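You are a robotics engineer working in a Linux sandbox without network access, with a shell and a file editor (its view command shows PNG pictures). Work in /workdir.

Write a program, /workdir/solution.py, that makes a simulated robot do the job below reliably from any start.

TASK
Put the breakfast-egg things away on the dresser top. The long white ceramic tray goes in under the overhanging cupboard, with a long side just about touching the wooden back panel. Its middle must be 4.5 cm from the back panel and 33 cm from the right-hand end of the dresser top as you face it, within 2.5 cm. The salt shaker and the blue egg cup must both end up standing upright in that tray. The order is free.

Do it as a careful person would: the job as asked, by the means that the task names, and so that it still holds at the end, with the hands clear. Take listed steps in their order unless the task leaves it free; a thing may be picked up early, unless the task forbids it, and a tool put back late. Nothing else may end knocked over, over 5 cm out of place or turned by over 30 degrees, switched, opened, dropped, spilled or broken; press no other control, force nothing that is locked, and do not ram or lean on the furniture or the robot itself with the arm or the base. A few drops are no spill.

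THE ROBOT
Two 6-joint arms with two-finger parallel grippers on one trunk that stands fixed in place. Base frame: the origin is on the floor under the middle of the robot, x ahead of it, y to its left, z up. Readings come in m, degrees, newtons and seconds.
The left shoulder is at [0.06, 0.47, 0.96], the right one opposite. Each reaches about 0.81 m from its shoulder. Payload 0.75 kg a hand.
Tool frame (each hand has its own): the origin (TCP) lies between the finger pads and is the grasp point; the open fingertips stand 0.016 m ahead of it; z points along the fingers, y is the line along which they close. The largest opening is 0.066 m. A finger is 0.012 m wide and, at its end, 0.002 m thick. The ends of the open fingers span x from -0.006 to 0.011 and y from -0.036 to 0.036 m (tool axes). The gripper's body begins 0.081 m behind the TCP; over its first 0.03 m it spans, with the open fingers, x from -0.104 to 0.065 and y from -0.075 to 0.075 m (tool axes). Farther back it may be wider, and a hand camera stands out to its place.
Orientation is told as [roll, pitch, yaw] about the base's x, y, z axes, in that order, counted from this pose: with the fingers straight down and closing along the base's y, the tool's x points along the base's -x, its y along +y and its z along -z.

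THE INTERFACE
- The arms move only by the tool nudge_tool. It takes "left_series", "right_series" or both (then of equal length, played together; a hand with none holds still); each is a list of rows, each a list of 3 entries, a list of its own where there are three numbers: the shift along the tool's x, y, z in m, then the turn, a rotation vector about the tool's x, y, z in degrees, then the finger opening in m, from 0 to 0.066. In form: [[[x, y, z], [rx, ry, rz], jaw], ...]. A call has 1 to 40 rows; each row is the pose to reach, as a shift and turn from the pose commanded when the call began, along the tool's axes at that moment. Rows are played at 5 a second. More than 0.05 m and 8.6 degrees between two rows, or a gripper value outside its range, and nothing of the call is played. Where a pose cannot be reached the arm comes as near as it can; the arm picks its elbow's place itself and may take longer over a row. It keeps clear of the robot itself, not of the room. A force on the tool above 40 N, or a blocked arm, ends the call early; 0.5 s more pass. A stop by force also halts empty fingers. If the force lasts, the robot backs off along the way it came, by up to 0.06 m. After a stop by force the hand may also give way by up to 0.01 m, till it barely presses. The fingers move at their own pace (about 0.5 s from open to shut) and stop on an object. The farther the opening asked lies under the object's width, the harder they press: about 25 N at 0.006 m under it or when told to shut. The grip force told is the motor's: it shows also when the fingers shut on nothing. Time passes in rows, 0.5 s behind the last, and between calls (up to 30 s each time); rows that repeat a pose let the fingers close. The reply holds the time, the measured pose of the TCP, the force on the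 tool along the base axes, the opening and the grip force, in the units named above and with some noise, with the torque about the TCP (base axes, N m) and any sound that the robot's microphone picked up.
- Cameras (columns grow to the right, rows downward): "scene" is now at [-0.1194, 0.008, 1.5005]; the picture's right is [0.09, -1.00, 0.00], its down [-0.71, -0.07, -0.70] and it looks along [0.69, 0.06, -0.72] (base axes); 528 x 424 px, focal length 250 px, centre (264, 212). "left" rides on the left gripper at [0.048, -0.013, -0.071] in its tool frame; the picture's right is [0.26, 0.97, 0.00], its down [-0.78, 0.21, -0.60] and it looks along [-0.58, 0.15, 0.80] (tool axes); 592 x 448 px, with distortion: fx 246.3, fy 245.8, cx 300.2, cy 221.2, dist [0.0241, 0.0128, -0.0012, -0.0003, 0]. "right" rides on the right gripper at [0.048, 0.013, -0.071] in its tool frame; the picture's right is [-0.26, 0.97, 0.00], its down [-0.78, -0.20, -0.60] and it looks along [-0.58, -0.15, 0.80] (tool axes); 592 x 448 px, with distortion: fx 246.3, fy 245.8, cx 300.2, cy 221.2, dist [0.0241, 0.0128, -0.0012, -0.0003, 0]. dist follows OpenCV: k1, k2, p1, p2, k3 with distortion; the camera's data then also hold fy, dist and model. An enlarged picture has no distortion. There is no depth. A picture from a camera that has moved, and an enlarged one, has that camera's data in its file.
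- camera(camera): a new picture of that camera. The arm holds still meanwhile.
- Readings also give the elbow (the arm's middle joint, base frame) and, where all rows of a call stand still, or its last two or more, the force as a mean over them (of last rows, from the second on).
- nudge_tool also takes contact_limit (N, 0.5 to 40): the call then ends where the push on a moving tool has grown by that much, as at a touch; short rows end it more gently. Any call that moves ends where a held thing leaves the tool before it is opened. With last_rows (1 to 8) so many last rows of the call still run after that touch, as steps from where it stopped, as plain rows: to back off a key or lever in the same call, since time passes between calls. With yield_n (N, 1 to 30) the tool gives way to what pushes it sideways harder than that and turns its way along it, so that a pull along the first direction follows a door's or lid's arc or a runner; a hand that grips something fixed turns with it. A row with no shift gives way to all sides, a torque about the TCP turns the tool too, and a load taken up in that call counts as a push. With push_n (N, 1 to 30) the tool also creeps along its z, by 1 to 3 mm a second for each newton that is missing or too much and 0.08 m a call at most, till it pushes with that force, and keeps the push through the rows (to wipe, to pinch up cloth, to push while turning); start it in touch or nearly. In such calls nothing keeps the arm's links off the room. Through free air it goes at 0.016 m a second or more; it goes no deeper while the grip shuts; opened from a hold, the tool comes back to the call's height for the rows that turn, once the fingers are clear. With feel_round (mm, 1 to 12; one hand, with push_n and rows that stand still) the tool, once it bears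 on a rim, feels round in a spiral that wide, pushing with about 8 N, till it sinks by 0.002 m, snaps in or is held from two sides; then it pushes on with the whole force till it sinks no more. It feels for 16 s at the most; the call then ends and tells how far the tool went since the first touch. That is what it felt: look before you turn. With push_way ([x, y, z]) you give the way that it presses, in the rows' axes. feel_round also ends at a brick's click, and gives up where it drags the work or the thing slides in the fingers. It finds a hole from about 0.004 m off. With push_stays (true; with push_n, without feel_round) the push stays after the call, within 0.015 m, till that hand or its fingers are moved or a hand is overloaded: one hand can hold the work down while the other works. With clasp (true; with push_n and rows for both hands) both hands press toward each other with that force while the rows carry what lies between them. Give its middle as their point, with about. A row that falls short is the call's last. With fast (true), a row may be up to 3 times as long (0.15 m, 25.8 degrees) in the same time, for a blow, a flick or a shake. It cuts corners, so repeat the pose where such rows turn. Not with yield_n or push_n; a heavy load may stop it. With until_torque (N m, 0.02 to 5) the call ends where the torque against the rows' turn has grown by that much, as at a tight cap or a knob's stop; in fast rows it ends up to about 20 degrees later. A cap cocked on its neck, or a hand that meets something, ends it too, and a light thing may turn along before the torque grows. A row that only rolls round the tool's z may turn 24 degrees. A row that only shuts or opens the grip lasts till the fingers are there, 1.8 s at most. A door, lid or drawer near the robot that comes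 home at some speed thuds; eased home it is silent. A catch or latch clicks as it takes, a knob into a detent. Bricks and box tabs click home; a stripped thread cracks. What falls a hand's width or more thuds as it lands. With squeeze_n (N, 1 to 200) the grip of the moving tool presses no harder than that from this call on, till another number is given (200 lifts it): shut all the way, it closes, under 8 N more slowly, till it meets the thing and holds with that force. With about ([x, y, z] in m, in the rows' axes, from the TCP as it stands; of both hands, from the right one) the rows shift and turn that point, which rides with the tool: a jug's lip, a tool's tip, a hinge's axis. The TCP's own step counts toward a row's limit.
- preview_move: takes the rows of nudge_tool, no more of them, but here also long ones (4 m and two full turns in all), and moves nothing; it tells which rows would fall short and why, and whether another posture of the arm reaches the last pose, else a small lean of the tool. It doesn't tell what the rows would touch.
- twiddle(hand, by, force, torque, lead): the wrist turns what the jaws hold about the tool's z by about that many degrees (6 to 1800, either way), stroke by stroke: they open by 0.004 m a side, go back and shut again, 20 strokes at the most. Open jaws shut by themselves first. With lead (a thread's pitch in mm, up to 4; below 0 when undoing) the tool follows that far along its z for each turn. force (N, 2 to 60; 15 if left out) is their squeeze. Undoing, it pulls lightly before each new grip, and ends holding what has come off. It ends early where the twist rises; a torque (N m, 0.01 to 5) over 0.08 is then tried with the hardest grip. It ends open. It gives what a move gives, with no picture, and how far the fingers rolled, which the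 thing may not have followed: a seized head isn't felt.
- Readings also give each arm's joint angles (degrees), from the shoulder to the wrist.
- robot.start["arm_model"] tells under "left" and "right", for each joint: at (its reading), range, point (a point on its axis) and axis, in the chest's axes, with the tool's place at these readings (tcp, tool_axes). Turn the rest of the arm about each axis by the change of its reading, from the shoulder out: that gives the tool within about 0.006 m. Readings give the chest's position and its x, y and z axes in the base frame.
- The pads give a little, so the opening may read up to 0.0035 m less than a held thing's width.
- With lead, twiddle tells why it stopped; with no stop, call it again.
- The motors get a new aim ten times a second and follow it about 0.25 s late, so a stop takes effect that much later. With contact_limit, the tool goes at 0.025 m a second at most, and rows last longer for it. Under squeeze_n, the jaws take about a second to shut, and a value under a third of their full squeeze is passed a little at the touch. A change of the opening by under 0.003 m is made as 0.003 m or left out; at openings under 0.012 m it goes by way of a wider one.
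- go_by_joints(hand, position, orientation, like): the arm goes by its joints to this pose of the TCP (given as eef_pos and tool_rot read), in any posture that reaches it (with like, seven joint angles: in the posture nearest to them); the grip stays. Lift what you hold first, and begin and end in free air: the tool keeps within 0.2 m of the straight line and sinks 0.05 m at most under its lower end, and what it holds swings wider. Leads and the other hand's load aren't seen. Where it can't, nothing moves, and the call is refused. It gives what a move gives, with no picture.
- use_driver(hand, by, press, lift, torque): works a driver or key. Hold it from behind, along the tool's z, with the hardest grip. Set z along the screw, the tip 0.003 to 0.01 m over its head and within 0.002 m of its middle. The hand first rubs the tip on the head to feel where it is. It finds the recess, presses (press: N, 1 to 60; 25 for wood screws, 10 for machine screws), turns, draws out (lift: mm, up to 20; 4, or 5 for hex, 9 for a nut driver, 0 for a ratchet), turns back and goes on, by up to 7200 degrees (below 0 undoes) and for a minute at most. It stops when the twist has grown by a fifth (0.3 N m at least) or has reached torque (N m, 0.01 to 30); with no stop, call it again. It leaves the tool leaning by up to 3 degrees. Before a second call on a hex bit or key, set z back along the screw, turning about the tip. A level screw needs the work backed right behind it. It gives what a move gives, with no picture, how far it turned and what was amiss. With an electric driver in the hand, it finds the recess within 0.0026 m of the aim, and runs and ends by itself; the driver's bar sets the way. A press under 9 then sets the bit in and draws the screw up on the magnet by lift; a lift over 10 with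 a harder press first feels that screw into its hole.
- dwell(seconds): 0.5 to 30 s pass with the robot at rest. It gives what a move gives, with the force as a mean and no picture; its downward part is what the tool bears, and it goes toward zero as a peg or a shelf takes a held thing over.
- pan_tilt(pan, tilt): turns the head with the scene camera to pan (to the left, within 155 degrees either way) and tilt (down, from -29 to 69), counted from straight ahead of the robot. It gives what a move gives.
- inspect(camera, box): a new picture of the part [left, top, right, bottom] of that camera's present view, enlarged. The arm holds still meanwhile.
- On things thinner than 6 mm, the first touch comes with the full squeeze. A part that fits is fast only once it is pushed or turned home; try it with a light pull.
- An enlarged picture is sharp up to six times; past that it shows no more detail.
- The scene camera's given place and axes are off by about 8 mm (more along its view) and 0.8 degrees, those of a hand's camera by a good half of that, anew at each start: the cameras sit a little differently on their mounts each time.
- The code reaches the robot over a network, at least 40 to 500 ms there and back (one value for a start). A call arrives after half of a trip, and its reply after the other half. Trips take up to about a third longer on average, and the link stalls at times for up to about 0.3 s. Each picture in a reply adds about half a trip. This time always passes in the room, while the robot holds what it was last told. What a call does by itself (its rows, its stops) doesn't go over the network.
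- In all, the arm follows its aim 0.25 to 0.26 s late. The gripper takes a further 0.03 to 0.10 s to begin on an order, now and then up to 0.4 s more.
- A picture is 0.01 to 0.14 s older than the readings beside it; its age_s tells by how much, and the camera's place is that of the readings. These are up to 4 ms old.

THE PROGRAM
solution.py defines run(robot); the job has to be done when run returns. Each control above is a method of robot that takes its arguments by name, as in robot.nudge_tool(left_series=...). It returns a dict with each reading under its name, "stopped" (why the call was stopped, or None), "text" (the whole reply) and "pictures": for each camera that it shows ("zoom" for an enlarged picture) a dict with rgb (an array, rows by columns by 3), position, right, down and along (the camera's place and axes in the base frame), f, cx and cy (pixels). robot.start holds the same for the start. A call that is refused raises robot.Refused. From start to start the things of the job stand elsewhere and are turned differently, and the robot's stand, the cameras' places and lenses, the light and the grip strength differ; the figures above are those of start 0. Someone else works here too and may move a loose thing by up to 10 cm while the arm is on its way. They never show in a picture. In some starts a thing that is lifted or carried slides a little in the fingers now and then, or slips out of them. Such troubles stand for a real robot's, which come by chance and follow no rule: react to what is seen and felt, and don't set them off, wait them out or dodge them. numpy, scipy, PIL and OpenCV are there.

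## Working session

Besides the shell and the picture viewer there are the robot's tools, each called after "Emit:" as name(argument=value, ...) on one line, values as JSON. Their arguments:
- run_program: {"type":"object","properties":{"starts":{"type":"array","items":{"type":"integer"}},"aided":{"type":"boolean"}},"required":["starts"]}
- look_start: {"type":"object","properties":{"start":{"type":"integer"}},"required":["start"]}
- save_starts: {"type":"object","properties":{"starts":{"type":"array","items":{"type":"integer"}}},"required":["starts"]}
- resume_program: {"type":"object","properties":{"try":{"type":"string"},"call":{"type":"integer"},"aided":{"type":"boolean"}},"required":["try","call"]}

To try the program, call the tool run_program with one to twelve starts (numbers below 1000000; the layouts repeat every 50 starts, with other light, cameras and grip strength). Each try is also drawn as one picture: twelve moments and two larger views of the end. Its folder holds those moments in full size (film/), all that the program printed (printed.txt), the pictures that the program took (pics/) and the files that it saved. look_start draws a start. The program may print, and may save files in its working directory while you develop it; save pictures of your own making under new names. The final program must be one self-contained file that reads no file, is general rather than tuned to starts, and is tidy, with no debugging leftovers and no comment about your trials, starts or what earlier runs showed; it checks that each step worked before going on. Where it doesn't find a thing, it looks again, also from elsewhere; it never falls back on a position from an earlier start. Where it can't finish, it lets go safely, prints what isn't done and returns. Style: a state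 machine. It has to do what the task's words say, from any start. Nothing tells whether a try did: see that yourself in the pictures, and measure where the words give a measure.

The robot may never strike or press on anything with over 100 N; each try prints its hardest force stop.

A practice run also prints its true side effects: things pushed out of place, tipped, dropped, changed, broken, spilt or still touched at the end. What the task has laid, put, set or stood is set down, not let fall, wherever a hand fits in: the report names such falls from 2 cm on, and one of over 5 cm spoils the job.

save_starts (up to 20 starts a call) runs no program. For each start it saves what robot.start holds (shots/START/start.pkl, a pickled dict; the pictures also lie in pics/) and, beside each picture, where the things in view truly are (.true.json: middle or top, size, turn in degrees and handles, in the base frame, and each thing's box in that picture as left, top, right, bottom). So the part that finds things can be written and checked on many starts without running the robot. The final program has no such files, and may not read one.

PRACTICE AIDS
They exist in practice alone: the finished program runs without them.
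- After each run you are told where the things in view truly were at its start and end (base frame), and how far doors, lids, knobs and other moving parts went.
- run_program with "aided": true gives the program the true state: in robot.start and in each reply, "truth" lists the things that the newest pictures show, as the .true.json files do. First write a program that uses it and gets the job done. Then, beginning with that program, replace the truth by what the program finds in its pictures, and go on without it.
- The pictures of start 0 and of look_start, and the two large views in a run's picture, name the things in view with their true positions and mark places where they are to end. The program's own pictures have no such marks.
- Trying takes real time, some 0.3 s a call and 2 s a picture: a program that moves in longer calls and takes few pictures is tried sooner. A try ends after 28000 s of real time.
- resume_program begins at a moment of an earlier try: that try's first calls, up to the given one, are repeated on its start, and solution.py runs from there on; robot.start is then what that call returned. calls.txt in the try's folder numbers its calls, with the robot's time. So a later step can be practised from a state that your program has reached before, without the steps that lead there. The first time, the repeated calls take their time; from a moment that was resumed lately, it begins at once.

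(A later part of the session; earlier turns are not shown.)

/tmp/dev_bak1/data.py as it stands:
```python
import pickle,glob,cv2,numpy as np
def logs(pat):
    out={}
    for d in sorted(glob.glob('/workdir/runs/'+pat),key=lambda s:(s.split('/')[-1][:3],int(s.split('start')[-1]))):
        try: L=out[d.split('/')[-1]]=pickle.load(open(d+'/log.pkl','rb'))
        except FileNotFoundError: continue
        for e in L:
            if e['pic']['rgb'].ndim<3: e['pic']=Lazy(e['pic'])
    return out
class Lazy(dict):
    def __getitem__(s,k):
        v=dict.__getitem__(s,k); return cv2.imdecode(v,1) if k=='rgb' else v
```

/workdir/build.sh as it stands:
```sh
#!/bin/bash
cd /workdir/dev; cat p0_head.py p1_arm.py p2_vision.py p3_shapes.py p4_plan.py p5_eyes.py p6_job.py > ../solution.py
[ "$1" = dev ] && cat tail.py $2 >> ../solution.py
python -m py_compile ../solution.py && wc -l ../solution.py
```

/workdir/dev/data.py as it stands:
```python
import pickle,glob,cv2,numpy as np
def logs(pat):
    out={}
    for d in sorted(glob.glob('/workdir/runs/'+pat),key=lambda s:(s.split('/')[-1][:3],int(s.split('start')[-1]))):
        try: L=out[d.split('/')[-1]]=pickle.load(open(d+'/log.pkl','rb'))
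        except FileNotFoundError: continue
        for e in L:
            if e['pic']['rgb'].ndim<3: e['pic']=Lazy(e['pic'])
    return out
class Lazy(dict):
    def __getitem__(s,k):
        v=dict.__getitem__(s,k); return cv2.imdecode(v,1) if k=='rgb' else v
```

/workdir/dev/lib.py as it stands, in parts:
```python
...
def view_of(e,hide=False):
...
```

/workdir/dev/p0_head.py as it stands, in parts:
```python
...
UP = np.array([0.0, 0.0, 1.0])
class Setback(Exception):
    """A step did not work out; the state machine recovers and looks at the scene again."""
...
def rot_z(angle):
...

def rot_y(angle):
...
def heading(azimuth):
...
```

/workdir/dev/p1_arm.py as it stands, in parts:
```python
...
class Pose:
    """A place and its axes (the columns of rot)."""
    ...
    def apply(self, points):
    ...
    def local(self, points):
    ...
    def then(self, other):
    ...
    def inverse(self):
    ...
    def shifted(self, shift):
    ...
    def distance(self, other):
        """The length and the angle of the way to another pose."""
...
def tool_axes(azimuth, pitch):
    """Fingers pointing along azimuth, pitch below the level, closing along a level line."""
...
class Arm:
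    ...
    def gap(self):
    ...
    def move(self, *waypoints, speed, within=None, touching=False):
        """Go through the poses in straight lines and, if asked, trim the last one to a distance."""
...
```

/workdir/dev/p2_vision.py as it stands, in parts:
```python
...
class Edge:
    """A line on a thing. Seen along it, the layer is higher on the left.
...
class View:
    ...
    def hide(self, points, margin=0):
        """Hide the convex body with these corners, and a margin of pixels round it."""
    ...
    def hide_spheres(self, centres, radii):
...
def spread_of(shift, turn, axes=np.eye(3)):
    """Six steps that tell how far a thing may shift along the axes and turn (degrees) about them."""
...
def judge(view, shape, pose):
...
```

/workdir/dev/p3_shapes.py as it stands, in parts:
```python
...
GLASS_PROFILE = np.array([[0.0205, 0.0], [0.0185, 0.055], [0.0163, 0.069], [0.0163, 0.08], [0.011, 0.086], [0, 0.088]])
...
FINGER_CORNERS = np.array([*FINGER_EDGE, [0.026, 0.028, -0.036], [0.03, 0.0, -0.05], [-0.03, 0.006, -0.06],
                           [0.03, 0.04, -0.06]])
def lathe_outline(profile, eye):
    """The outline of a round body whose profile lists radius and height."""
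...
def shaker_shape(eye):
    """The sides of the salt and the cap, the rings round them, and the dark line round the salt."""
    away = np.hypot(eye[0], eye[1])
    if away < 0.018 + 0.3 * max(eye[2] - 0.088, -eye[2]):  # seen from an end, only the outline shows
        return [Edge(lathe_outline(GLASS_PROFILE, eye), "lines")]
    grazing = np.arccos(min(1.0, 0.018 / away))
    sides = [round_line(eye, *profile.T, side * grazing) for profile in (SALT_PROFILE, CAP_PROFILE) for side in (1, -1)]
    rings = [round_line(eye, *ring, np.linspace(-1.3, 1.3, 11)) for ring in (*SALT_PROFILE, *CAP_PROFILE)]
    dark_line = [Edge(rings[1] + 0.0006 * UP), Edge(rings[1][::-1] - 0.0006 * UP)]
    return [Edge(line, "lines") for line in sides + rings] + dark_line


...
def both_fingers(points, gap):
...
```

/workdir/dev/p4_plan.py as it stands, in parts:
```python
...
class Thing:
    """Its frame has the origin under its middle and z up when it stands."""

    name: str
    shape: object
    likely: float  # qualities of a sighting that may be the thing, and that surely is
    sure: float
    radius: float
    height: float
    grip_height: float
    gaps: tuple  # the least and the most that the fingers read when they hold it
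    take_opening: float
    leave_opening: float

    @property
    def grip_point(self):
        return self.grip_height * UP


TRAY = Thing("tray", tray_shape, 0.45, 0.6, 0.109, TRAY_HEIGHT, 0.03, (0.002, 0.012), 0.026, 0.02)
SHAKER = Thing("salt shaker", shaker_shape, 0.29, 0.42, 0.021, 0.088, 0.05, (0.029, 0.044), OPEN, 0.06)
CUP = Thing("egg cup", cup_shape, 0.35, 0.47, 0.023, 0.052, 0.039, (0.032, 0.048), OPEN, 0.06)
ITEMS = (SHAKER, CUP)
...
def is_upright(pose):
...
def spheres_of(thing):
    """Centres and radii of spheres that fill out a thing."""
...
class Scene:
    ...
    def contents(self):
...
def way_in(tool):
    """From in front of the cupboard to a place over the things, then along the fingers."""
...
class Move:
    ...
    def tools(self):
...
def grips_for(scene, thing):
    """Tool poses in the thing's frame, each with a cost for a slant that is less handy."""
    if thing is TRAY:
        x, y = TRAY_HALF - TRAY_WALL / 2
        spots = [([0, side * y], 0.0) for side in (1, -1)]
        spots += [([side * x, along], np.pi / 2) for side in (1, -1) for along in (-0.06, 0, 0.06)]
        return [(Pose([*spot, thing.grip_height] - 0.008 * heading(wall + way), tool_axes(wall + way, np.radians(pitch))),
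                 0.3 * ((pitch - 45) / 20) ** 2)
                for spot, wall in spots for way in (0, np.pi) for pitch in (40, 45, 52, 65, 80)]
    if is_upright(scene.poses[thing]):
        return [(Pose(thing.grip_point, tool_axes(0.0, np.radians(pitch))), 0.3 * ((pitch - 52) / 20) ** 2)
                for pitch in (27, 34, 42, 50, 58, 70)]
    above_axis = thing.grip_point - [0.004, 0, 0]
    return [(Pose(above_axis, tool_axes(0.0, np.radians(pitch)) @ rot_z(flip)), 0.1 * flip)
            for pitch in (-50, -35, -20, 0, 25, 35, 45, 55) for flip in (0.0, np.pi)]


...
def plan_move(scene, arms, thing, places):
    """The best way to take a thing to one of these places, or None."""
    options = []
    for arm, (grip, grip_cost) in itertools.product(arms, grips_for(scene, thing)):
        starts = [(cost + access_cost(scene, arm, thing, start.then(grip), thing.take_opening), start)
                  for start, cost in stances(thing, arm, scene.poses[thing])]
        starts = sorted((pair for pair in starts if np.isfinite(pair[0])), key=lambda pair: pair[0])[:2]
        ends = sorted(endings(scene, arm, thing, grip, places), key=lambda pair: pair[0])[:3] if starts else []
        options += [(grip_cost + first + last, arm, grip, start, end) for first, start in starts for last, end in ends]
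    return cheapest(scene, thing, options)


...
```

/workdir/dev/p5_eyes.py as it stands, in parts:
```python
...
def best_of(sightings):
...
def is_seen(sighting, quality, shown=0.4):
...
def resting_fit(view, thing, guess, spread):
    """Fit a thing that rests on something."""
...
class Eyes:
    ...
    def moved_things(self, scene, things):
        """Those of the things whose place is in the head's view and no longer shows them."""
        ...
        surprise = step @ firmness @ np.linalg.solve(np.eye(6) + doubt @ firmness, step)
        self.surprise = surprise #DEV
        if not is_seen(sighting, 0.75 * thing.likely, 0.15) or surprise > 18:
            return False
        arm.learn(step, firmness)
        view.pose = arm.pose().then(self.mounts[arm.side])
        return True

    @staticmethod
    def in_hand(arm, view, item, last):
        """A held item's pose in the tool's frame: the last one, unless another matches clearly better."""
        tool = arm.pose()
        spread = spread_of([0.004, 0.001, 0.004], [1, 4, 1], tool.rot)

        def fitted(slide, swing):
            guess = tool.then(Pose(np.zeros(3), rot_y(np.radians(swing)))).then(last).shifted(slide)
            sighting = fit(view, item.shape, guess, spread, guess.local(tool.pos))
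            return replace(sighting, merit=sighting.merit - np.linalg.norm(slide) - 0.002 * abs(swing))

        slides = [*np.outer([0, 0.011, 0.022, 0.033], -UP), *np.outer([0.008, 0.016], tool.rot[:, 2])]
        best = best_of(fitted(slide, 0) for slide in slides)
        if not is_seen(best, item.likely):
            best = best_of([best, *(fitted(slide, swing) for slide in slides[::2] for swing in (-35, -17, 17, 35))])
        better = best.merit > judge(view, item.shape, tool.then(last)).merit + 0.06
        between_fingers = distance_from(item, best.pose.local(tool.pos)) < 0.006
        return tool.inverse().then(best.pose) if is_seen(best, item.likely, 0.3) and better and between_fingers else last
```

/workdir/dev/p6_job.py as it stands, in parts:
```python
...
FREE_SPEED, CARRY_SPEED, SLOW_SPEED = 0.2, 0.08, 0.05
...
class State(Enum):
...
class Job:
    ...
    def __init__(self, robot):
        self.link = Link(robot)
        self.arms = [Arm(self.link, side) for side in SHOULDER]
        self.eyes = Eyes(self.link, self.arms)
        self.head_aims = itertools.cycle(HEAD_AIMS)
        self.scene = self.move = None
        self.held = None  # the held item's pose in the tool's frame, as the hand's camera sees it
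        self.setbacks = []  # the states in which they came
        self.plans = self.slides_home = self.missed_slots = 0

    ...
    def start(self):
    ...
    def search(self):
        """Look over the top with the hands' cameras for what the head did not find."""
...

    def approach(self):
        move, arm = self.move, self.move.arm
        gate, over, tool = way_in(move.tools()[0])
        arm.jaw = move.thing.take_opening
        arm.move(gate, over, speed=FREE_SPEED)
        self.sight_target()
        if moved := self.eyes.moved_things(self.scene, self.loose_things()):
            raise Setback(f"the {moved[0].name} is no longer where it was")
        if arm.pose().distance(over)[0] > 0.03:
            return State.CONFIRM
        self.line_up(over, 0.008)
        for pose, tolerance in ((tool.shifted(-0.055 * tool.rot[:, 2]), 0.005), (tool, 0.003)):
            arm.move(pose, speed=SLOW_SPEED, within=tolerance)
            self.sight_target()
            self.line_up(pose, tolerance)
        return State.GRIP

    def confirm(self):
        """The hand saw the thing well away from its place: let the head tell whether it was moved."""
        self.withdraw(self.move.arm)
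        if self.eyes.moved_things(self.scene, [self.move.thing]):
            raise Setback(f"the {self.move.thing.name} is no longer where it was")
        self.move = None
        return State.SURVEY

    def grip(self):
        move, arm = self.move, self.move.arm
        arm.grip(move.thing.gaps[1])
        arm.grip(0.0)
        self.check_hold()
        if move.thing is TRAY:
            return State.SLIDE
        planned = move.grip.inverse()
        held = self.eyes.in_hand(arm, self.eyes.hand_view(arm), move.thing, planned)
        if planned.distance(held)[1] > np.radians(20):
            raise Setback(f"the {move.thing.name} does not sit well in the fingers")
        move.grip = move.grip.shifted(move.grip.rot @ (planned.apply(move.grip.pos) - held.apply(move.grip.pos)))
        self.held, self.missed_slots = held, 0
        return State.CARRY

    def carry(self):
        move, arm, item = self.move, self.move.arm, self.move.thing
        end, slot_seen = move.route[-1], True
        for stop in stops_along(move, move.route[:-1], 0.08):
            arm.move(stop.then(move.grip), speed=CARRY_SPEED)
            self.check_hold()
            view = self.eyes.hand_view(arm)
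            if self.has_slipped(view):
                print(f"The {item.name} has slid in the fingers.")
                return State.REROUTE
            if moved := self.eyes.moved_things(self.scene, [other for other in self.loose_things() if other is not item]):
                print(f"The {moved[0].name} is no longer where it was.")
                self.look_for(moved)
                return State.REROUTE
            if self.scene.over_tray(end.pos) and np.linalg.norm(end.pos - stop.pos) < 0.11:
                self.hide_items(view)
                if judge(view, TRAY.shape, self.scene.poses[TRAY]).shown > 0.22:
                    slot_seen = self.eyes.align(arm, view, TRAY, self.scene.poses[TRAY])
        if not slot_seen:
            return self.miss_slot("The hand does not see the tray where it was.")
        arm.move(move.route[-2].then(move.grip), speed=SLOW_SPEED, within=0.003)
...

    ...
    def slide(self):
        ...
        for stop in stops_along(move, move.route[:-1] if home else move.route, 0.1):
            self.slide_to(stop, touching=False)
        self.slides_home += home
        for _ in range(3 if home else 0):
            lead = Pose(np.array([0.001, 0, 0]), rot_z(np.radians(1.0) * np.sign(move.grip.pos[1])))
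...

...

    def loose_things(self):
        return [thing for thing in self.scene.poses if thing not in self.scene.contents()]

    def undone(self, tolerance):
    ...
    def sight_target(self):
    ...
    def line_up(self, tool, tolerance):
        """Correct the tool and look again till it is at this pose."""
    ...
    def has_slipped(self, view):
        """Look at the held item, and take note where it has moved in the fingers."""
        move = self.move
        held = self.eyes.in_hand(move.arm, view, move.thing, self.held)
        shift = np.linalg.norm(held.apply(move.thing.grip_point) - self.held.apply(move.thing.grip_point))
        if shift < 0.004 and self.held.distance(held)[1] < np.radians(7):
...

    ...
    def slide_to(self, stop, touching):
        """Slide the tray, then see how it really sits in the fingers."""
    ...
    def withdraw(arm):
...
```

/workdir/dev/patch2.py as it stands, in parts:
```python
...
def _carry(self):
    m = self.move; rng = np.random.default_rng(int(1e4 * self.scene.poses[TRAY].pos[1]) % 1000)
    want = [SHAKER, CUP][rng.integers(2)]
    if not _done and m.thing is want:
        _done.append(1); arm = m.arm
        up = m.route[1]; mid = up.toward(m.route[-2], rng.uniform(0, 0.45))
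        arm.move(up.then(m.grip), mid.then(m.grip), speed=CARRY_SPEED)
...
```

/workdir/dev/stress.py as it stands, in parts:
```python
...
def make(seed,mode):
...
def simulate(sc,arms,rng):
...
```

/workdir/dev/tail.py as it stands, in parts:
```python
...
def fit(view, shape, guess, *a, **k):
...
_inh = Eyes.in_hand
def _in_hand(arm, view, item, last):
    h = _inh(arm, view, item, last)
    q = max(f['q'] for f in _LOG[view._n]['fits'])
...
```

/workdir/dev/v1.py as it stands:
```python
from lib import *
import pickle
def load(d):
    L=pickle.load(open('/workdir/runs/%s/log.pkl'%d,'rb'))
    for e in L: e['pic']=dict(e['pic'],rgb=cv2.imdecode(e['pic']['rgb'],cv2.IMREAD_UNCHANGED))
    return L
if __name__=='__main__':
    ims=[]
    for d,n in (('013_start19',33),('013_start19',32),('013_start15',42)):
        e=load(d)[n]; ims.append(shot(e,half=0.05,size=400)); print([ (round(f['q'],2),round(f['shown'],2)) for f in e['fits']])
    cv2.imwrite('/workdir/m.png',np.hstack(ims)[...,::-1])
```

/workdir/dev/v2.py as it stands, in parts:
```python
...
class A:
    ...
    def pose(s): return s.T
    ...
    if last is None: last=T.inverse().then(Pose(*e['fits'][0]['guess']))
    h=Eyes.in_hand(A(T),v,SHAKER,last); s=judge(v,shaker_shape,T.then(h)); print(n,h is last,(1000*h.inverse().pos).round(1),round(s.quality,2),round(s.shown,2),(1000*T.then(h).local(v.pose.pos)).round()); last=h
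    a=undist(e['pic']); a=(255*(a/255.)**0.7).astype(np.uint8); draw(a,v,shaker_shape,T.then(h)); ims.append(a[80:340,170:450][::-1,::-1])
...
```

View /workdir/m.png

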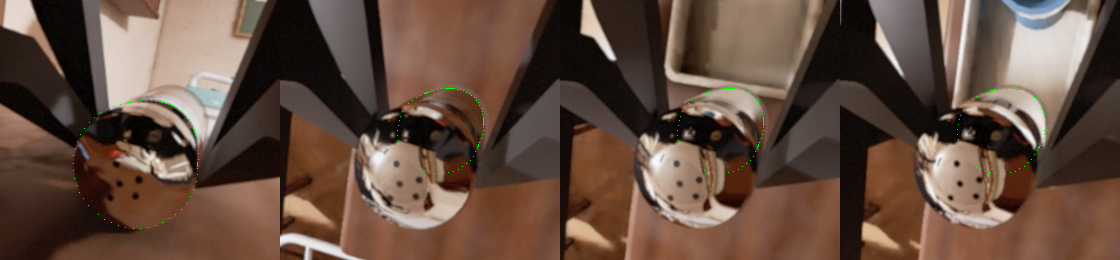

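```bash
cd /workdir && python - <<'E'
p='dev/p3_shapes.py'; s=open(p).read()
s=s.replace("""    if away < 0.018 + 0.3 * max(eye[2] - 0.088, -eye[2]):  # seen from an end, only the outline shows
        return [Edge(lathe_outline(GLASS_PROFILE, eye), "lines")]
""","""    if away < 0.018 + 0.3 * max(eye[2] - 0.088, -eye[2]):  # seen from an end, it shows that end and its outline
        end = GLASS_PROFILE[2:] if eye[2] > 0 else GLASS_PROFILE[:2]
        return [Edge(lathe_outline(profile, eye), "lines") for profile in (end, GLASS_PROFILE)]
""")
open(p,'w').write(s)

p='dev/p5_eyes.py'; s=open(p).read()
a=s.index("    @staticmethod\n    def in_hand")
s=s[:a]+'''    @staticmethod
    def in_hand(arm, view, item, last, play):
        """A held item's pose in the tool's frame: the last one, unless another matches clearly better.

        It may have swung between the pads, and slid by as much as the play.
        """
        tool = arm.pose()
        spread = spread_of(np.minimum([0.004, 0.001, 0.004], play), [1, 4, 1], tool.rot)

        def fitted(slide, swing):
            guess = tool.then(Pose(np.zeros(3), rot_y(np.radians(swing)))).then(last).shifted(slide)
            sighting = fit(view, item.shape, guess, spread, guess.local(tool.pos))
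            return replace(sighting, merit=sighting.merit - np.linalg.norm(slide) - 0.002 * abs(swing))

        slides = [*np.outer([0, 0.011, 0.022, 0.033], -UP), *np.outer([0.008, 0.016], tool.rot[:, 2])]
        slides = [slide for slide in slides if np.linalg.norm(slide) < play]
        best = best_of(fitted(slide, 0) for slide in slides)
        if not is_seen(best, item.likely):
            best = best_of([best, *(fitted(slide, swing) for slide in slides[::2] for swing in (-35, -17, 17, 35))])
        if is_seen(best, item.likely, 0.3) and best.merit > judge(view, item.shape, tool.then(last)).merit + 0.06:
            return tool.inverse().then(best.pose)
        return last
'''
open(p,'w').write(s)

p='dev/p6_job.py'; s=open(p).read()
s=s.replace("""        self.held = None  # the held item's pose in the tool's frame, as the hand's camera sees it
""","""        self.held = None  # the held item's pose in the tool's frame, as the hand's camera sees it
        self.held_gap = None  # the fingers' gap at the last look; the items taper, so a slide changes it
""")
s=s.replace("""move.thing, planned)
        if planned""","""move.thing, planned, 0.005)
        if planned""")
s=s.replace("""        self.held, self.missed_slots = held, 0
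""","""        self.held, self.held_gap, self.missed_slots = held, arm.gap(), 0
""")
s=s.replace("""        move = self.move
        held = self.eyes.in_hand(move.arm, view, move.thing, self.held)
""","""        move, gap = self.move, self.move.arm.gap()
        play = 0.04 if abs(gap - self.held_gap) > 0.00025 else 0.0015
        held, self.held_gap = self.eyes.in_hand(move.arm, view, move.thing, self.held, play), gap
""")
open(p,'w').write(s)
p='dev/tail.py'; s=open(p).read()
s=s.replace("def _in_hand(arm, view, item, last):\n    h = _inh(arm, view, item, last)","def _in_hand(arm, view, item, last, play):\n    h = _inh(arm, view, item, last, play)")
open(p,'w').write(s)
E
cd dev && sed -i 's/SHAKER,last); s=judge/SHAKER,last,0.005 if n==53 else 0.0015); s=judge/' v2.py && python v2.py
```

```text
53 False [-7.3  1.2 56.3] 0.53 0.76 [-14.   9. 142.]
56 True [-7.3  1.2 56.3] 0.43 0.76 [-14.   9. 142.]
60 False [-6.9  1.3 56.4] 0.49 0.76 [-15.   8. 142.]
64 True [-6.9  1.3 56.4] 0.36 0.76 [-15.   8. 142.]
```

View /workdir/m.png

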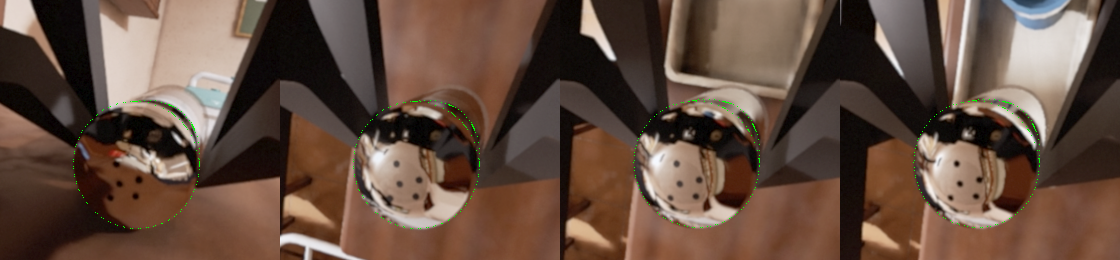

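```bash
cd /workdir/dev && cat > stress2.py <<'E'
import sys
argv=sys.argv; __name__='x'
exec(open('/workdir/dev/stress.py').read())
mode,seeds,rolls,opening=argv[1],eval(argv[2]),eval(argv[3]),float(argv[4])
_g=grips_for
def grips_for(scene,thing):
    G=_g(scene,thing)
    if thing is TRAY or is_upright(scene.poses[thing]): return G
    return [(Pose(np.zeros(3),rot_z(np.radians(r))).then(g),c+0.02*abs(r)) for g,c in G for r in rolls]
_a=access_cost
def access_cost(scene,arm,thing,tool,op):
    if thing is not TRAY and not is_upright(scene.poses[thing]): op=min(op,opening)
    return _a(scene,arm,thing,tool,op)
bad=[];T=[]
for s in seeds:
    sc,arms,rng=make(s,mode); ok,out,t,end=simulate(sc,arms,rng); T.append(t)
    if not ok: bad.append(s)
print(argv[1:],'failed',len(bad),bad,'time mean %.0f max %.0f'%(np.mean(T),max(T)),flush=True)
E
export OMP_NUM_THREADS=1
(python stress2.py lying 'range(24)' '[0]' 0.066; python stress2.py intray 'range(20)' '[0]' 0.066 ) > /tmp/a.txt 2>&1 &
(python stress2.py lying 'range(24)' '[0,-15,15]' 0.055; python stress2.py intray 'range(20)' '[0,-15,15]' 0.055 ) > /tmp/b.txt 2>&1 &
wait; cat /tmp/a.txt /tmp/b.txt
```

```text
Still running in the background as job /tmp/bash_jobs.1000/942355211ef7 (pid 5627).
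```

```bash
cat /tmp/a.txt /tmp/b.txt; cat /workdir/dev/why.py
```

```text
['lying', 'range(24)', '[0]', '0.066'] failed 2 [10, 12] time mean 20 max 58
['intray', 'range(20)', '[0]', '0.066'] failed 5 [1, 6, 7, 15, 16] time mean 4 max 22
['lying', 'range(24)', '[0,-15,15]', '0.055'] failed 2 [10, 12] time mean 20 max 46
['intray', 'range(20)', '[0,-15,15]', '0.055'] failed 3 [6, 7, 15] time mean 5 max 27
exec(open('/workdir/dev/stress.py').read().split("if __name__")[0])
def why(scene,arm,way,gap,ignored):
    tools=sampled(way); c,r,j=arm_spheres(arm,tools,gap); _,lean,bend,roll,pitch,twist=d=np.degrees(j); o=[]
    if bend.min()<24: return 'far'
    if bend.max()>150: o.append('near')
    if lean.max()>78: o.append('lean')
    if pitch.min()<=8: o.append('sing')
    if pitch.max()>=122: o.append('wp%.0f'%pitch.max())
    if np.abs(roll).max()>168: o.append('roll')
    if np.abs(twist).max()>168: o.append('twist')
    if np.abs(np.diff(d)).max()>40: o.append('jump')
    h=(c[...,2]-r).min()-TOP
    if h<0.002: o.append('top%.0f'%(1000*h))
    local=scene.dresser.local(c)
    for n,(lo,hi) in {**FURNITURE,'caddies':([*scene.caddies,0],[0,FAR,0.16])}.items():
        x=(outside(np.maximum(lo-local,local-hi))-r).min()
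        if x<0.003 and n not in ignored: o.append('%s%.0f'%(n[:4],1000*x))
    for t,p in scene.poses.items():
        x=(distance_from(t,p.local(c))-r).min()
        if t not in ignored and x<(0 if t is TRAY else 0.004): o.append('%s%.0f'%(t.name[:3],1000*x))
    return ','.join(o) or 'OK'
def report(sc,arms,t):
    print(where(sc),t.name)
    for arm in arms:
        o=[]
        for g,_ in grips_for(sc,t):
            for st,_ in stances(t,arm,sc.poses[t]):
                T=st.then(g); w=why(sc,arm,[arm.rest,*way_in(T)],t.take_opening,[] if t is TRAY else [t]); z=T.rot[:,2]
                if w!='far' and w.count(',')<2: o.append('a%.0fp%.0f%s:%s'%(np.degrees(np.arctan2(z[1],z[0])),np.degrees(np.arcsin(-z[2])),'f' if T.rot[2,0]>0 else '',w))
        print('   ',arm.side,' '.join(o[:14]))
if __name__=="__main__" and len(sys.argv)>1 and ":" in sys.argv[1]:
    for a in sys.argv[1:]:
        mode,seed=a.split(':'); sc,arms,rng=make(int(seed),mode)
        if mode=='moved':
            ok,out,t,sc=simulate(sc,arms,rng)
        for t in [i for i in sc.waiting() if mode=='moved' or not is_upright(sc.poses[i])] or [TRAY]: report(sc,arms,t)
```

```bash
cd /workdir/dev && export OMP_NUM_THREADS=1; (python stress2.py intray '[1,16]' '[0]' 0.055 > /tmp/a.txt &  python why.py lying:10 lying:12 intray:6 intray:7 intray:15 > /tmp/b.txt; wait); cat /tmp/a.txt; cut -c1-330 /tmp/b.txt
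```

```text
['intray', '[1,16]', '[0]', '0.055'] failed 1 [1] time mean 7 max 10
tra(-183,253,y0) sal(-312,111) egg(-273,177,L-38) oy-0.17 egg cup
    left a-38p37:OK a-38p52:sal1 a-38p67:sal-6
    right 
tra(-333,318,y0) sal(-340,156) egg(-220,200,L-43) oy-0.22 egg cup
    left a-43p37:tra-6 a-43p52:OK a-43p52f:twist,jump
    right 
tra(-131,390,y0) sal(-285,70) egg(-148,350,L-87) oy-0.17 egg cup
    left a-87p40:OK a-87p40f:cadd-34,tra-14
    right 
tra(-128,283,y0) sal(-126,242,L69) egg(-128,309) oy-0.22 salt shaker
    left 
    right 
tra(-186,308,y0) sal(-176,381) egg(-186,334) oy-0.22 tray
    left a0p40:sal-11 a0p45:sal-10 a0p52:sal-9 a0p65:sal-9 a-90p40:sal-11,egg-11 a-90p45:sal-3,egg-9 a-90p52:sal2,egg-7 a-90p40:sal-17,egg-15 a-90p45:sal-20,egg-14 a-90p52:sal-19,egg-14 a-90p40:sal-8 a-90p45:sal-10 a-90p52:sal-12 a-90p65:cupb2,sal-13
    right a0p40:OK a90p40:side-10
```

```bash
cd /workdir && grep -c TOPPLED runs/018_start1[47]/dev.txt; sed -n '/GRIP/,/SURVEY/p' runs/018_start14/dev.txt | head -42 | grep -v "moved_things" | cut -c1-135; grep " = " runs/018_start14/dev.txt | cut -c1-110 | head -9
```

```text
runs/018_start14/dev.txt:0
runs/018_start17/dev.txt:0
  34.4 GRIP
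  37.9   #15 in_hand q0.35 gap39.5 tcp in item [-0.4 0.9 41.0] swing 0.9
  37.9 CARRY
  40.6   move l [509.8 88.2 967.0] err [1.1 -0.5 -0.9] rot0.2 bend57 F [-1.5, 2.2, -9.5]
  40.6   #16 in_hand q0.47 gap39.5 same
  44.0   move l [461.6 113.9 967.0] err [0.2 0.3 0.4] rot0.1 bend74 F [13.0, -12.2, -1.0]
  44.0   #18 in_hand q0.55 gap39.5 same
  47.4   move l [413.4 139.6 967.0] err [-0.6 0.3 0.4] rot0.3 bend87 F [12.6, -13.3, -1.0]
  47.4   #20 in_hand q0.59 gap39.5 same
  47.4   #20 align tray q0.79 s0.38 chi0.3 [1.2 0.4 0.5] rot0.1
  50.9   move l [365.2 165.4 967.0] err [-0.3 0.8 0.6] rot0.3 bend97 F [10.7, -12.2, -0.5]
  50.9   #22 in_hand q0.59 gap39.5 same
  50.9   #22 align tray q0.81 s0.38 chi0.1 [-0.2 -0.2 -0.3] rot0.1
  53.5   move l [365.2 165.4 967.0] err [-0.6 -0.2 0.1] rot0.3 bend97 F [-7.5, 11.9, -2.7]
  53.5 SET_DOWN
  55.9   move l [365.2 165.4 933.0] err [0.9 -1.7 2.1] rot0.3 bend100 F [1.4, -4.1, 7.0]
  55.9   #24 in_hand q0.42 gap39.5 same
  55.9 RELEASE
  61.5   move l [317.5 176.9 1015.0] err [0.2 0.1 0.0] rot0.3 bend99 F [1.2, -0.2, -9.7]
  65.7   move l [260.0 520.0 1080.0] err [-2.3 1.1 1.9] rot0.6 bend106 F [-6.8, -2.9, -11.1]
  65.7 SURVEY
  80.3 GRIP
  83.8   #33 in_hand q0.45 gap37.0 tcp in item [2.6 0.1 48.8] swing -0.5
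  83.8 CARRY
  86.5   move r [355.5 -28.7 974.8] err [-1.1 -1.2 -3.4] rot0.8 bend86 F [1.0, -0.3, -9.6]
  86.5   #34 in_hand q0.45 gap37.0 same
  90.2   move r [361.2 27.9 974.8] err [0.0 0.0 -3.2] rot0.3 bend72 F [-6.7, -16.8, -2.6]
  90.2   #36 in_hand q0.43 gap37.0 same
  90.2   #36 align tray q0.79 s0.37 chi1.9 [2.1 -0.5 -0.8] rot1.5
  93.9   move r [366.9 84.5 974.8] err [-0.6 0.9 -2.5] rot0.6 bend55 F [-7.9, -18.9, -4.0]
  93.9   #38 in_hand q0.42 gap37.0 same
  11.4   = tray [-389.3 254.1 12.5] tilt0 yaw-0.0 err [-0.3 -0.4 0.5] trueyaw 0.0
  11.4   = salt shaker [-401.0 75.2 44.0] tilt0 yaw0.2 err [-1.0 0.7 0.0] trueyaw -173.0
  11.4   = egg cup [-235.9 198.8 26.0] tilt0 yaw0.2 err [-1.9 0.3 0.0] trueyaw 129.0
  65.7   = tray [-389.0 254.2 12.5] tilt0 yaw-0.1 err [0.0 -0.3 0.5] trueyaw 0.0
  65.7   = salt shaker [-401.2 75.1 44.0] tilt0 yaw0.2 err [-1.2 0.6 0.0] trueyaw -173.0
  65.7   = egg cup [-388.6 278.8 31.0] tilt0 yaw0.2 err [-0.6 -0.7 0.0] trueyaw 154.0
 109.0   = tray [-388.4 254.8 12.5] tilt0 yaw0.4 err [0.6 0.3 0.5] trueyaw 0.0
 109.0   = salt shaker [-388.5 197.6 49.0] tilt0 yaw0.2 err [-1.5 -0.9 0.0] trueyaw -166.0
 109.0   = egg cup [-388.6 278.8 31.0] tilt0 yaw0.2 err [-0.6 -0.7 0.0] trueyaw 154.0
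```

```bash
cd /workdir && sed -n '/109.0 CHOOSE/,$p' runs/018_start14/dev.txt | cut -c1-135; cd dev; cat > v2.py <<'E'
from v1 import *
L=load('018_start14'); ims=[]
for n,e in enumerate(L):
    if e['r']['time_s']>109.5:
        t=e['truth']; print(n,e['cam'],e['tag'],e['r']['time_s'],[ (1000*(np.array(t[k]['centre'])-t['boiled potato dish']['centre'])).round() for k in ('egg cup','salt shaker')],t['boiled potato dish']['centre'])
E
python v2.py
```

```text
 109.0 CHOOSE
 109.0   PLAN tray/l p45 az0>-0 n3 [709.8 213.1 890.0] c2.1 cpu0
 109.0 APPROACH
 114.1   move l [262.8 236.6 1015.0] err [-2.0 -2.1 -0.8] rot0.3 bend116 F [-0.9, -2.0, 5.6]
 114.1   #44 align tray q0.82 s0.53 chi0.9 [1.5 -0.6 -0.3] rot0.2
 114.1   #45 moved_things tray q0.75 s0.86 at [367.8 138.3 890.1] d [1.7 -0.8 0.1] tilt0 yaw-0.1
 118.5   move l [318.9 236.7 958.9] err [-2.2 -2.0 0.5] rot0.3 bend119 F [-1.1, -2.7, 7.2]
 118.5   #46 align tray q0.66 s0.43 chi0.1 [-0.0 0.6 -0.0] rot0.1
 121.6   move l [357.8 236.8 920.0] err [0.3 -0.6 -0.3] rot0.2 bend118 F [-9.0, 8.9, 2.2]
 121.6   #47 align tray q0.74 s0.24 chi0.1 [-0.0 0.2 0.3] rot0.0
 121.6 GRIP
 125.0 SLIDE
 128.6   move l [436.4 255.4 920.0] err [-0.6 -1.7 0.5] rot0.3 bend110 F [-12.1, 7.9, 3.3]
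 128.6   #48 slide_to tray q0.68 s0.71 at [442.1 156.9 890.0] d [-1.4 1.1 -0.0] tilt0 yaw-1.5
 132.4   move l [514.1 272.7 920.0] err [0.1 -1.3 0.8] rot0.4 bend98 F [-15.1, 6.2, 3.6]
 132.4   #49 slide_to tray q0.73 s0.71 at [520.9 176.1 890.0] d [-1.5 1.3 -0.0] tilt0 yaw0.5
 136.3   move l [595.8 290.0 920.0] err [0.6 -1.1 1.1] rot0.1 bend81 F [-18.2, 7.0, 4.8]
 136.3   #50 slide_to tray q0.62 s0.71 at [602.1 193.2 889.9] d [0.2 -0.3 -0.1] tilt0 yaw-0.2
 140.2   move l [674.1 308.9 920.0] err [-0.2 -0.9 1.3] rot0.3 bend61 F [-22.4, 6.5, 2.7]
 140.2   #51 slide_to tray q0.62 s0.71 at [677.7 212.3 890.1] d [-1.9 0.2 0.1] tilt0 yaw-0.3
 142.7   move l [705.3 308.5 920.0] err [1.0 1.1 1.2] rot0.2 bend48 F [-24.9, 8.2, 4.0]
 142.7   #52 slide_to tray q0.65 s0.69 at [707.7 214.8 890.0] d [-4.1 0.6 -0.0] tilt0 yaw0.1
 142.7 RELEASE
 148.9   move l [612.3 307.3 1015.0] err [0.9 1.0 -0.9] rot0.3 bend70 F [19.9, -8.1, -0.5]
 153.6   move l [260.0 520.0 1080.0] err [-0.4 1.4 -0.6] rot0.8 bend106 F [-5.3, -3.3, -9.4]
 153.6 SURVEY
 153.6   #53 locate tray q0.69 s1.00 at [708.5 214.1 889.8] d [0.8 -0.7 -0.2] tilt0 yaw-0.0
 153.6   #54 locate shaker q0.43 s1.00 at [709.4 157.5 894.7] d [1.4 0.6 -0.3] tilt1 yaw-0.2
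 153.6   #55 locate cup q0.55 s1.00 at [702.9 209.6 894.5] d [-5.5 -28.6 -0.5] tilt1 yaw-0.2
 153.6   = tray [-46.2 331.0 12.5] tilt0 yaw0.2 err [-4.2 0.5 0.5] trueyaw 0.0
 153.6   = salt shaker [-46.2 274.4 49.0] tilt0 yaw0.2 err [-6.2 -0.1 0.0] trueyaw -166.0
 153.6   = egg cup [-51.6 326.3 31.0] tilt0 yaw0.2 err [-2.6 -0.2 0.0] trueyaw 155.0
 153.6 CHOOSE
 153.6 REPORT
44 left approach 114.1 [array([ 1., 25., 19.]), array([  2., -56.,  37.])] [0.376, 0.132, 0.902]
45 scene approach 114.1 [array([ 1., 25., 19.]), array([  2., -56.,  37.])] [0.376, 0.132, 0.902]
46 left approach 118.5 [array([-7., -5., 19.]), array([  2., -56.,  37.])] [0.376, 0.132, 0.902]
47 left approach 121.6 [array([-7., -5., 19.]), array([  2., -56.,  37.])] [0.376, 0.132, 0.902]
48 scene slide 128.6 [array([-7., -4., 19.]), array([  1., -56.,  37.])] [0.453, 0.15, 0.902]
49 scene slide 132.4 [array([-7., -4., 19.]), array([  2., -55.,  37.])] [0.533, 0.168, 0.902]
50 scene slide 136.3 [array([-7., -5., 19.]), array([  2., -56.,  37.])] [0.613, 0.187, 0.902]
51 scene slide 140.2 [array([-7., -4., 19.]), array([  1., -56.,  37.])] [0.691, 0.206, 0.902]
52 scene slide 142.7 [array([-7., -4., 19.]), array([  2., -56.,  37.])] [0.723, 0.208, 0.902]
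53 scene survey 153.6 [array([-7., -4., 19.]), array([  2., -56.,  37.])] [0.723, 0.208, 0.902]
54 scene survey 153.6 [array([-7., -4., 19.]), array([  2., -56.,  37.])] [0.723, 0.208, 0.902]
55 scene survey 153.6 [array([-7., -4., 19.]), array([  2., -56.,  37.])] [0.723, 0.208, 0.902]
```

```bash
cd /workdir/dev && cat > watch.py <<'E'
from lib import *
import pickle,glob,re
R={}; rng=np.random.default_rng(0)
for d in sorted(glob.glob('/workdir/runs/01[37]_*'))[int(sys.argv[1])::2]:
    L=pickle.load(open(d+'/log.pkl','rb')); X=open(d+'/dev.txt').read()
    v=[float(x) for x in re.search(r'dresser \[(\S+) (\S+) (\S+)\] (\S+)',X).groups()]; D=Pose(np.array(v[:3])/1000,rot_z(np.radians(v[3])))
    P={}; target=None; done=set()
    for l in X.split('\n'):
        m=re.search(r' = (\w+).*?\[(\S+) (\S+) (\S+)\] tilt(\d+) yaw(\S+)',l)
        if m:
            t={'tray':TRAY,'salt':SHAKER,'egg':CUP}[m.group(1)]; P[t]=Pose(D.apply(np.array([float(x) for x in m.groups()[1:4]])/1000)-t.height/2*UP,rot_z(np.radians(float(m.group(6)))))
        m=re.search(r'PLAN (\w+)',l)
        if m: target={'tray':TRAY,'salt':SHAKER,'egg':CUP}[m.group(1)]
        m=re.search(r'#(\d+) (moved_things|align|in_hand)',l)
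        if m and int(m.group(1)) not in done:
            n=int(m.group(1)); done.add(n); e=L[n]
            if e['tag'] not in('approach','carry'): continue
            sc=Scene(D,np.zeros(2),P); e['pic']=dict(e['pic'],rgb=cv2.imdecode(e['pic']['rgb'],1)); w=view_of(e,e['cam']=='scene')
            if e['cam']!='scene':
                ref=[x for x in L if x['cam']==e['cam'] and x['tag']=='start'][0]; f=ref['fits'][0]
                T=w.pose.then(Pose(*f['pose']).inverse().then(Pose(*f['cam'])).inverse())
                for fg in both_fingers(FINGER_CORNERS,e['r'][e['cam']+'_finger_gap']): w.hide(T.apply(fg),4)
                if e['tag']=='carry':
                    c,r=spheres_of(target); w.hide_spheres(Pose(*e['fits'][0]['guess']).apply(c),r+0.004)
            for t in ITEMS:
                if t is target: continue
                p=P[t]; loc=w.pose.local(p.pos)
                if e['cam']!='scene' and (loc[2]<0.04 or np.linalg.norm(loc)>0.25): continue
                sp=0.003 if e['cam']=='scene' else 0.005
                s=resting_fit(w,t,p,sp); a=resting_fit(w,t,p.shifted([0,rng.choice([-1,1])*0.035,0]),sp)
                key=(t.name[:3],'head' if e['cam']=='scene' else 'hand','in' if t in sc.contents() else 'out')
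                R.setdefault(key,[]).append((s.quality,s.shown,1000*s.pose.distance(p)[0],a.quality,a.shown,d[-7:]+'#%d'%n))
pickle.dump(R,open('/tmp/w%s.pkl'%sys.argv[1],'wb'))
E
export OMP_NUM_THREADS=1; python watch.py 0 & python watch.py 1; wait; python - <<'E'
import pickle,numpy as np
R={}
for k in'01':
    for a,b in pickle.load(open('/tmp/w%s.pkl'%k,'rb')).items(): R.setdefault(a,[]).extend(b)
for k,x in sorted(R.items()):
    p=sorted([r for r in x if r[1]>0.55]); a=np.sort([r[3] for r in x if r[4]>0.55])
    print(k,'n',len(x),'shown',len(p),'present',[(round(float(r[0]),2),r[5]) for r in p[:3]],'shift',np.sort([r[2] for r in p])[-3:].round(),'absent',a[-4:].round(2),'med %.2f'%np.median(a))
E
```

```text
('egg', 'hand', 'in') n 57 shown 14 present [(0.18, '_start3#98'), (0.2, '_start4#44'), (0.38, 'start12#46')] shift [ 7. 11. 15.] absent [0.18 0.19 0.49 0.59] med 0.11
('egg', 'hand', 'out') n 25 shown 9 present [(0.31, 'start19#14'), (0.34, 'start19#15'), (0.37, '_start9#13')] shift [3. 5. 8.] absent [0.13 0.2  0.21 0.26] med 0.11
('egg', 'head', 'in') n 46 shown 40 present [(0.52, 'start10#72'), (0.55, '_start0#47'), (0.56, '_start8#48')] shift [2. 2. 3.] absent [0.16 0.17 0.19 0.19] med 0.09
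('egg', 'head', 'out') n 54 shown 51 present [(0.57, 'start15#27'), (0.68, 'start15#33'), (0.69, 'start19#18')] shift [2. 2. 2.] absent [0.07 0.07 0.08 0.08] med -0.01
('sal', 'hand', 'in') n 70 shown 22 present [(0.33, '_start8#53'), (0.35, 'start19#37'), (0.37, 'start19#62')] shift [10. 11. 12.] absent [0.2  0.2  0.2  0.21] med 0.16
('sal', 'hand', 'out') n 37 shown 4 present [(0.38, '_start4#13'), (0.39, 'start18#12'), (0.4, 'start18#10')] shift [4. 7. 7.] absent [0.08 0.13] med 0.11
('sal', 'head', 'in') n 72 shown 67 present [(0.26, 'start19#30'), (0.27, 'start19#38'), (0.3, 'start15#59')] shift [3. 3. 3.] absent [0.24 0.24 0.26 0.26] med 0.19
('sal', 'head', 'out') n 42 shown 32 present [(0.25, '_start3#44'), (0.27, '_start3#24'), (0.28, '_start3#34')] shift [1. 1. 1.] absent [0.14 0.14 0.17 0.18] med 0.08
```

```bash
cd /workdir && python - <<'E'
p='dev/p4_plan.py'; s=open(p).read()
s=s.replace("""    take_opening: float
    leave_opening: float

    @property
    def grip_point(self):
        return self.grip_height * UP
""","""    opening: float
    leave_opening: float

    @property
    def grip_point(self):
        return self.grip_height * UP

    def take_opening(self, pose):
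        \"\"\"A lying item leaves the fingers less room.\"\"\"
        return self.opening if is_upright(pose) else 0.056
""")
s=s.replace("""        starts = [(cost + access_cost(scene, arm, thing, start.then(grip), thing.take_opening), start)
""","""        starts = [(cost + access_cost(scene, arm, thing, start.then(grip), thing.take_opening(start)), start)
""")
s=s.replace("""    above_axis = thing.grip_point - [0.004, 0, 0]
    return [(Pose(above_axis, tool_axes(0.0, np.radians(pitch)) @ rot_z(flip)), 0.1 * flip)
            for pitch in (-50, -35, -20, 0, 25, 35, 45, 55) for flip in (0.0, np.pi)]
""","""    return [(Pose(thing.grip_point - 0.004 * heading(roll), tool_axes(roll, np.radians(pitch)) @ rot_z(flip)),
             0.1 * flip + 2 * abs(roll))
            for pitch in (-50, -35, -20, 0, 25, 35, 45, 55) for flip in (0.0, np.pi) for roll in (0.0, -0.26, 0.26)]
""")
open(p,'w').write(s)

p='dev/p6_job.py'; s=open(p).read()
a=s.index("    def approach(self):"); b=s.index("    def grip(self):")
s=s[:a]+'''    def approach(self):
        move, arm = self.move, self.move.arm
        gate, over, tool = way_in(move.tools()[0])
        arm.jaw = move.thing.take_opening(move.route[0])
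        arm.move(gate, over, speed=FREE_SPEED)
        self.sight_target()
        self.check_places(self.scene.poses)
        if arm.pose().distance(over)[0] > 0.03:
            return State.CONFIRM
        self.line_up(over, 0.008)
        for pose, tolerance in ((tool.shifted(-0.055 * tool.rot[:, 2]), 0.005), (tool, 0.003)):
            arm.move(pose, speed=SLOW_SPEED, within=tolerance)
            self.sight_target()
            self.check_places(self.other_things())
            self.line_up(pose, tolerance)
        return State.GRIP

    def confirm(self):
        """The hand saw the thing well away from its place: let the head tell whether it was moved."""
        self.withdraw(self.move.arm)
        self.check_places([self.move.thing])
        self.move = None
        return State.SURVEY

'''+s[b:]
s=s.replace("""self.eyes.moved_things(self.scene, [other for other in self.loose_things() if other is not item]):""","""self.eyes.moved_things(self.scene, self.other_things()):""")
s=s.replace("""            self.slide_to(stop, touching=False)
""","""            self.slide_to(stop, touching=False)
            self.check_places(self.other_things())
""")
s=s.replace("""    def loose_things(self):
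        return [thing for thing in self.scene.poses if thing not in self.scene.contents()]
""","""    def other_things(self):
        return [thing for thing in (TRAY, *ITEMS) if thing in self.scene.poses and thing is not self.move.thing]

    def check_places(self, things):
        if moved := self.eyes.moved_things(self.scene, things):
            raise Setback(f"the {moved[0].name} is no longer where it was")
""")
open(p,'w').write(s)
p='dev/patch2.py'; s=open(p).read()
s=s.replace("""    m = self.move; rng = np.random.default_rng(int(1e4 * self.scene.poses[TRAY].pos[1]) % 1000)
    want = [SHAKER, CUP][rng.integers(2)]
""","""    m = self.move; rng = np.random.default_rng(int(1e4 * self.link.robot.start['left_eef_pos'][1]) % 1000 + 7)
    want = [SHAKER, CUP, CUP][rng.integers(3)]
""").replace("rng.uniform(0, 0.45)","rng.uniform(0, 0.9)")
open(p,'w').write(s)
E
sed -i 's/t.take_opening,/t.take_opening(st),/' dev/why.py; ./build.sh dev patch2.py
```

```text
1655 ../solution.py
```

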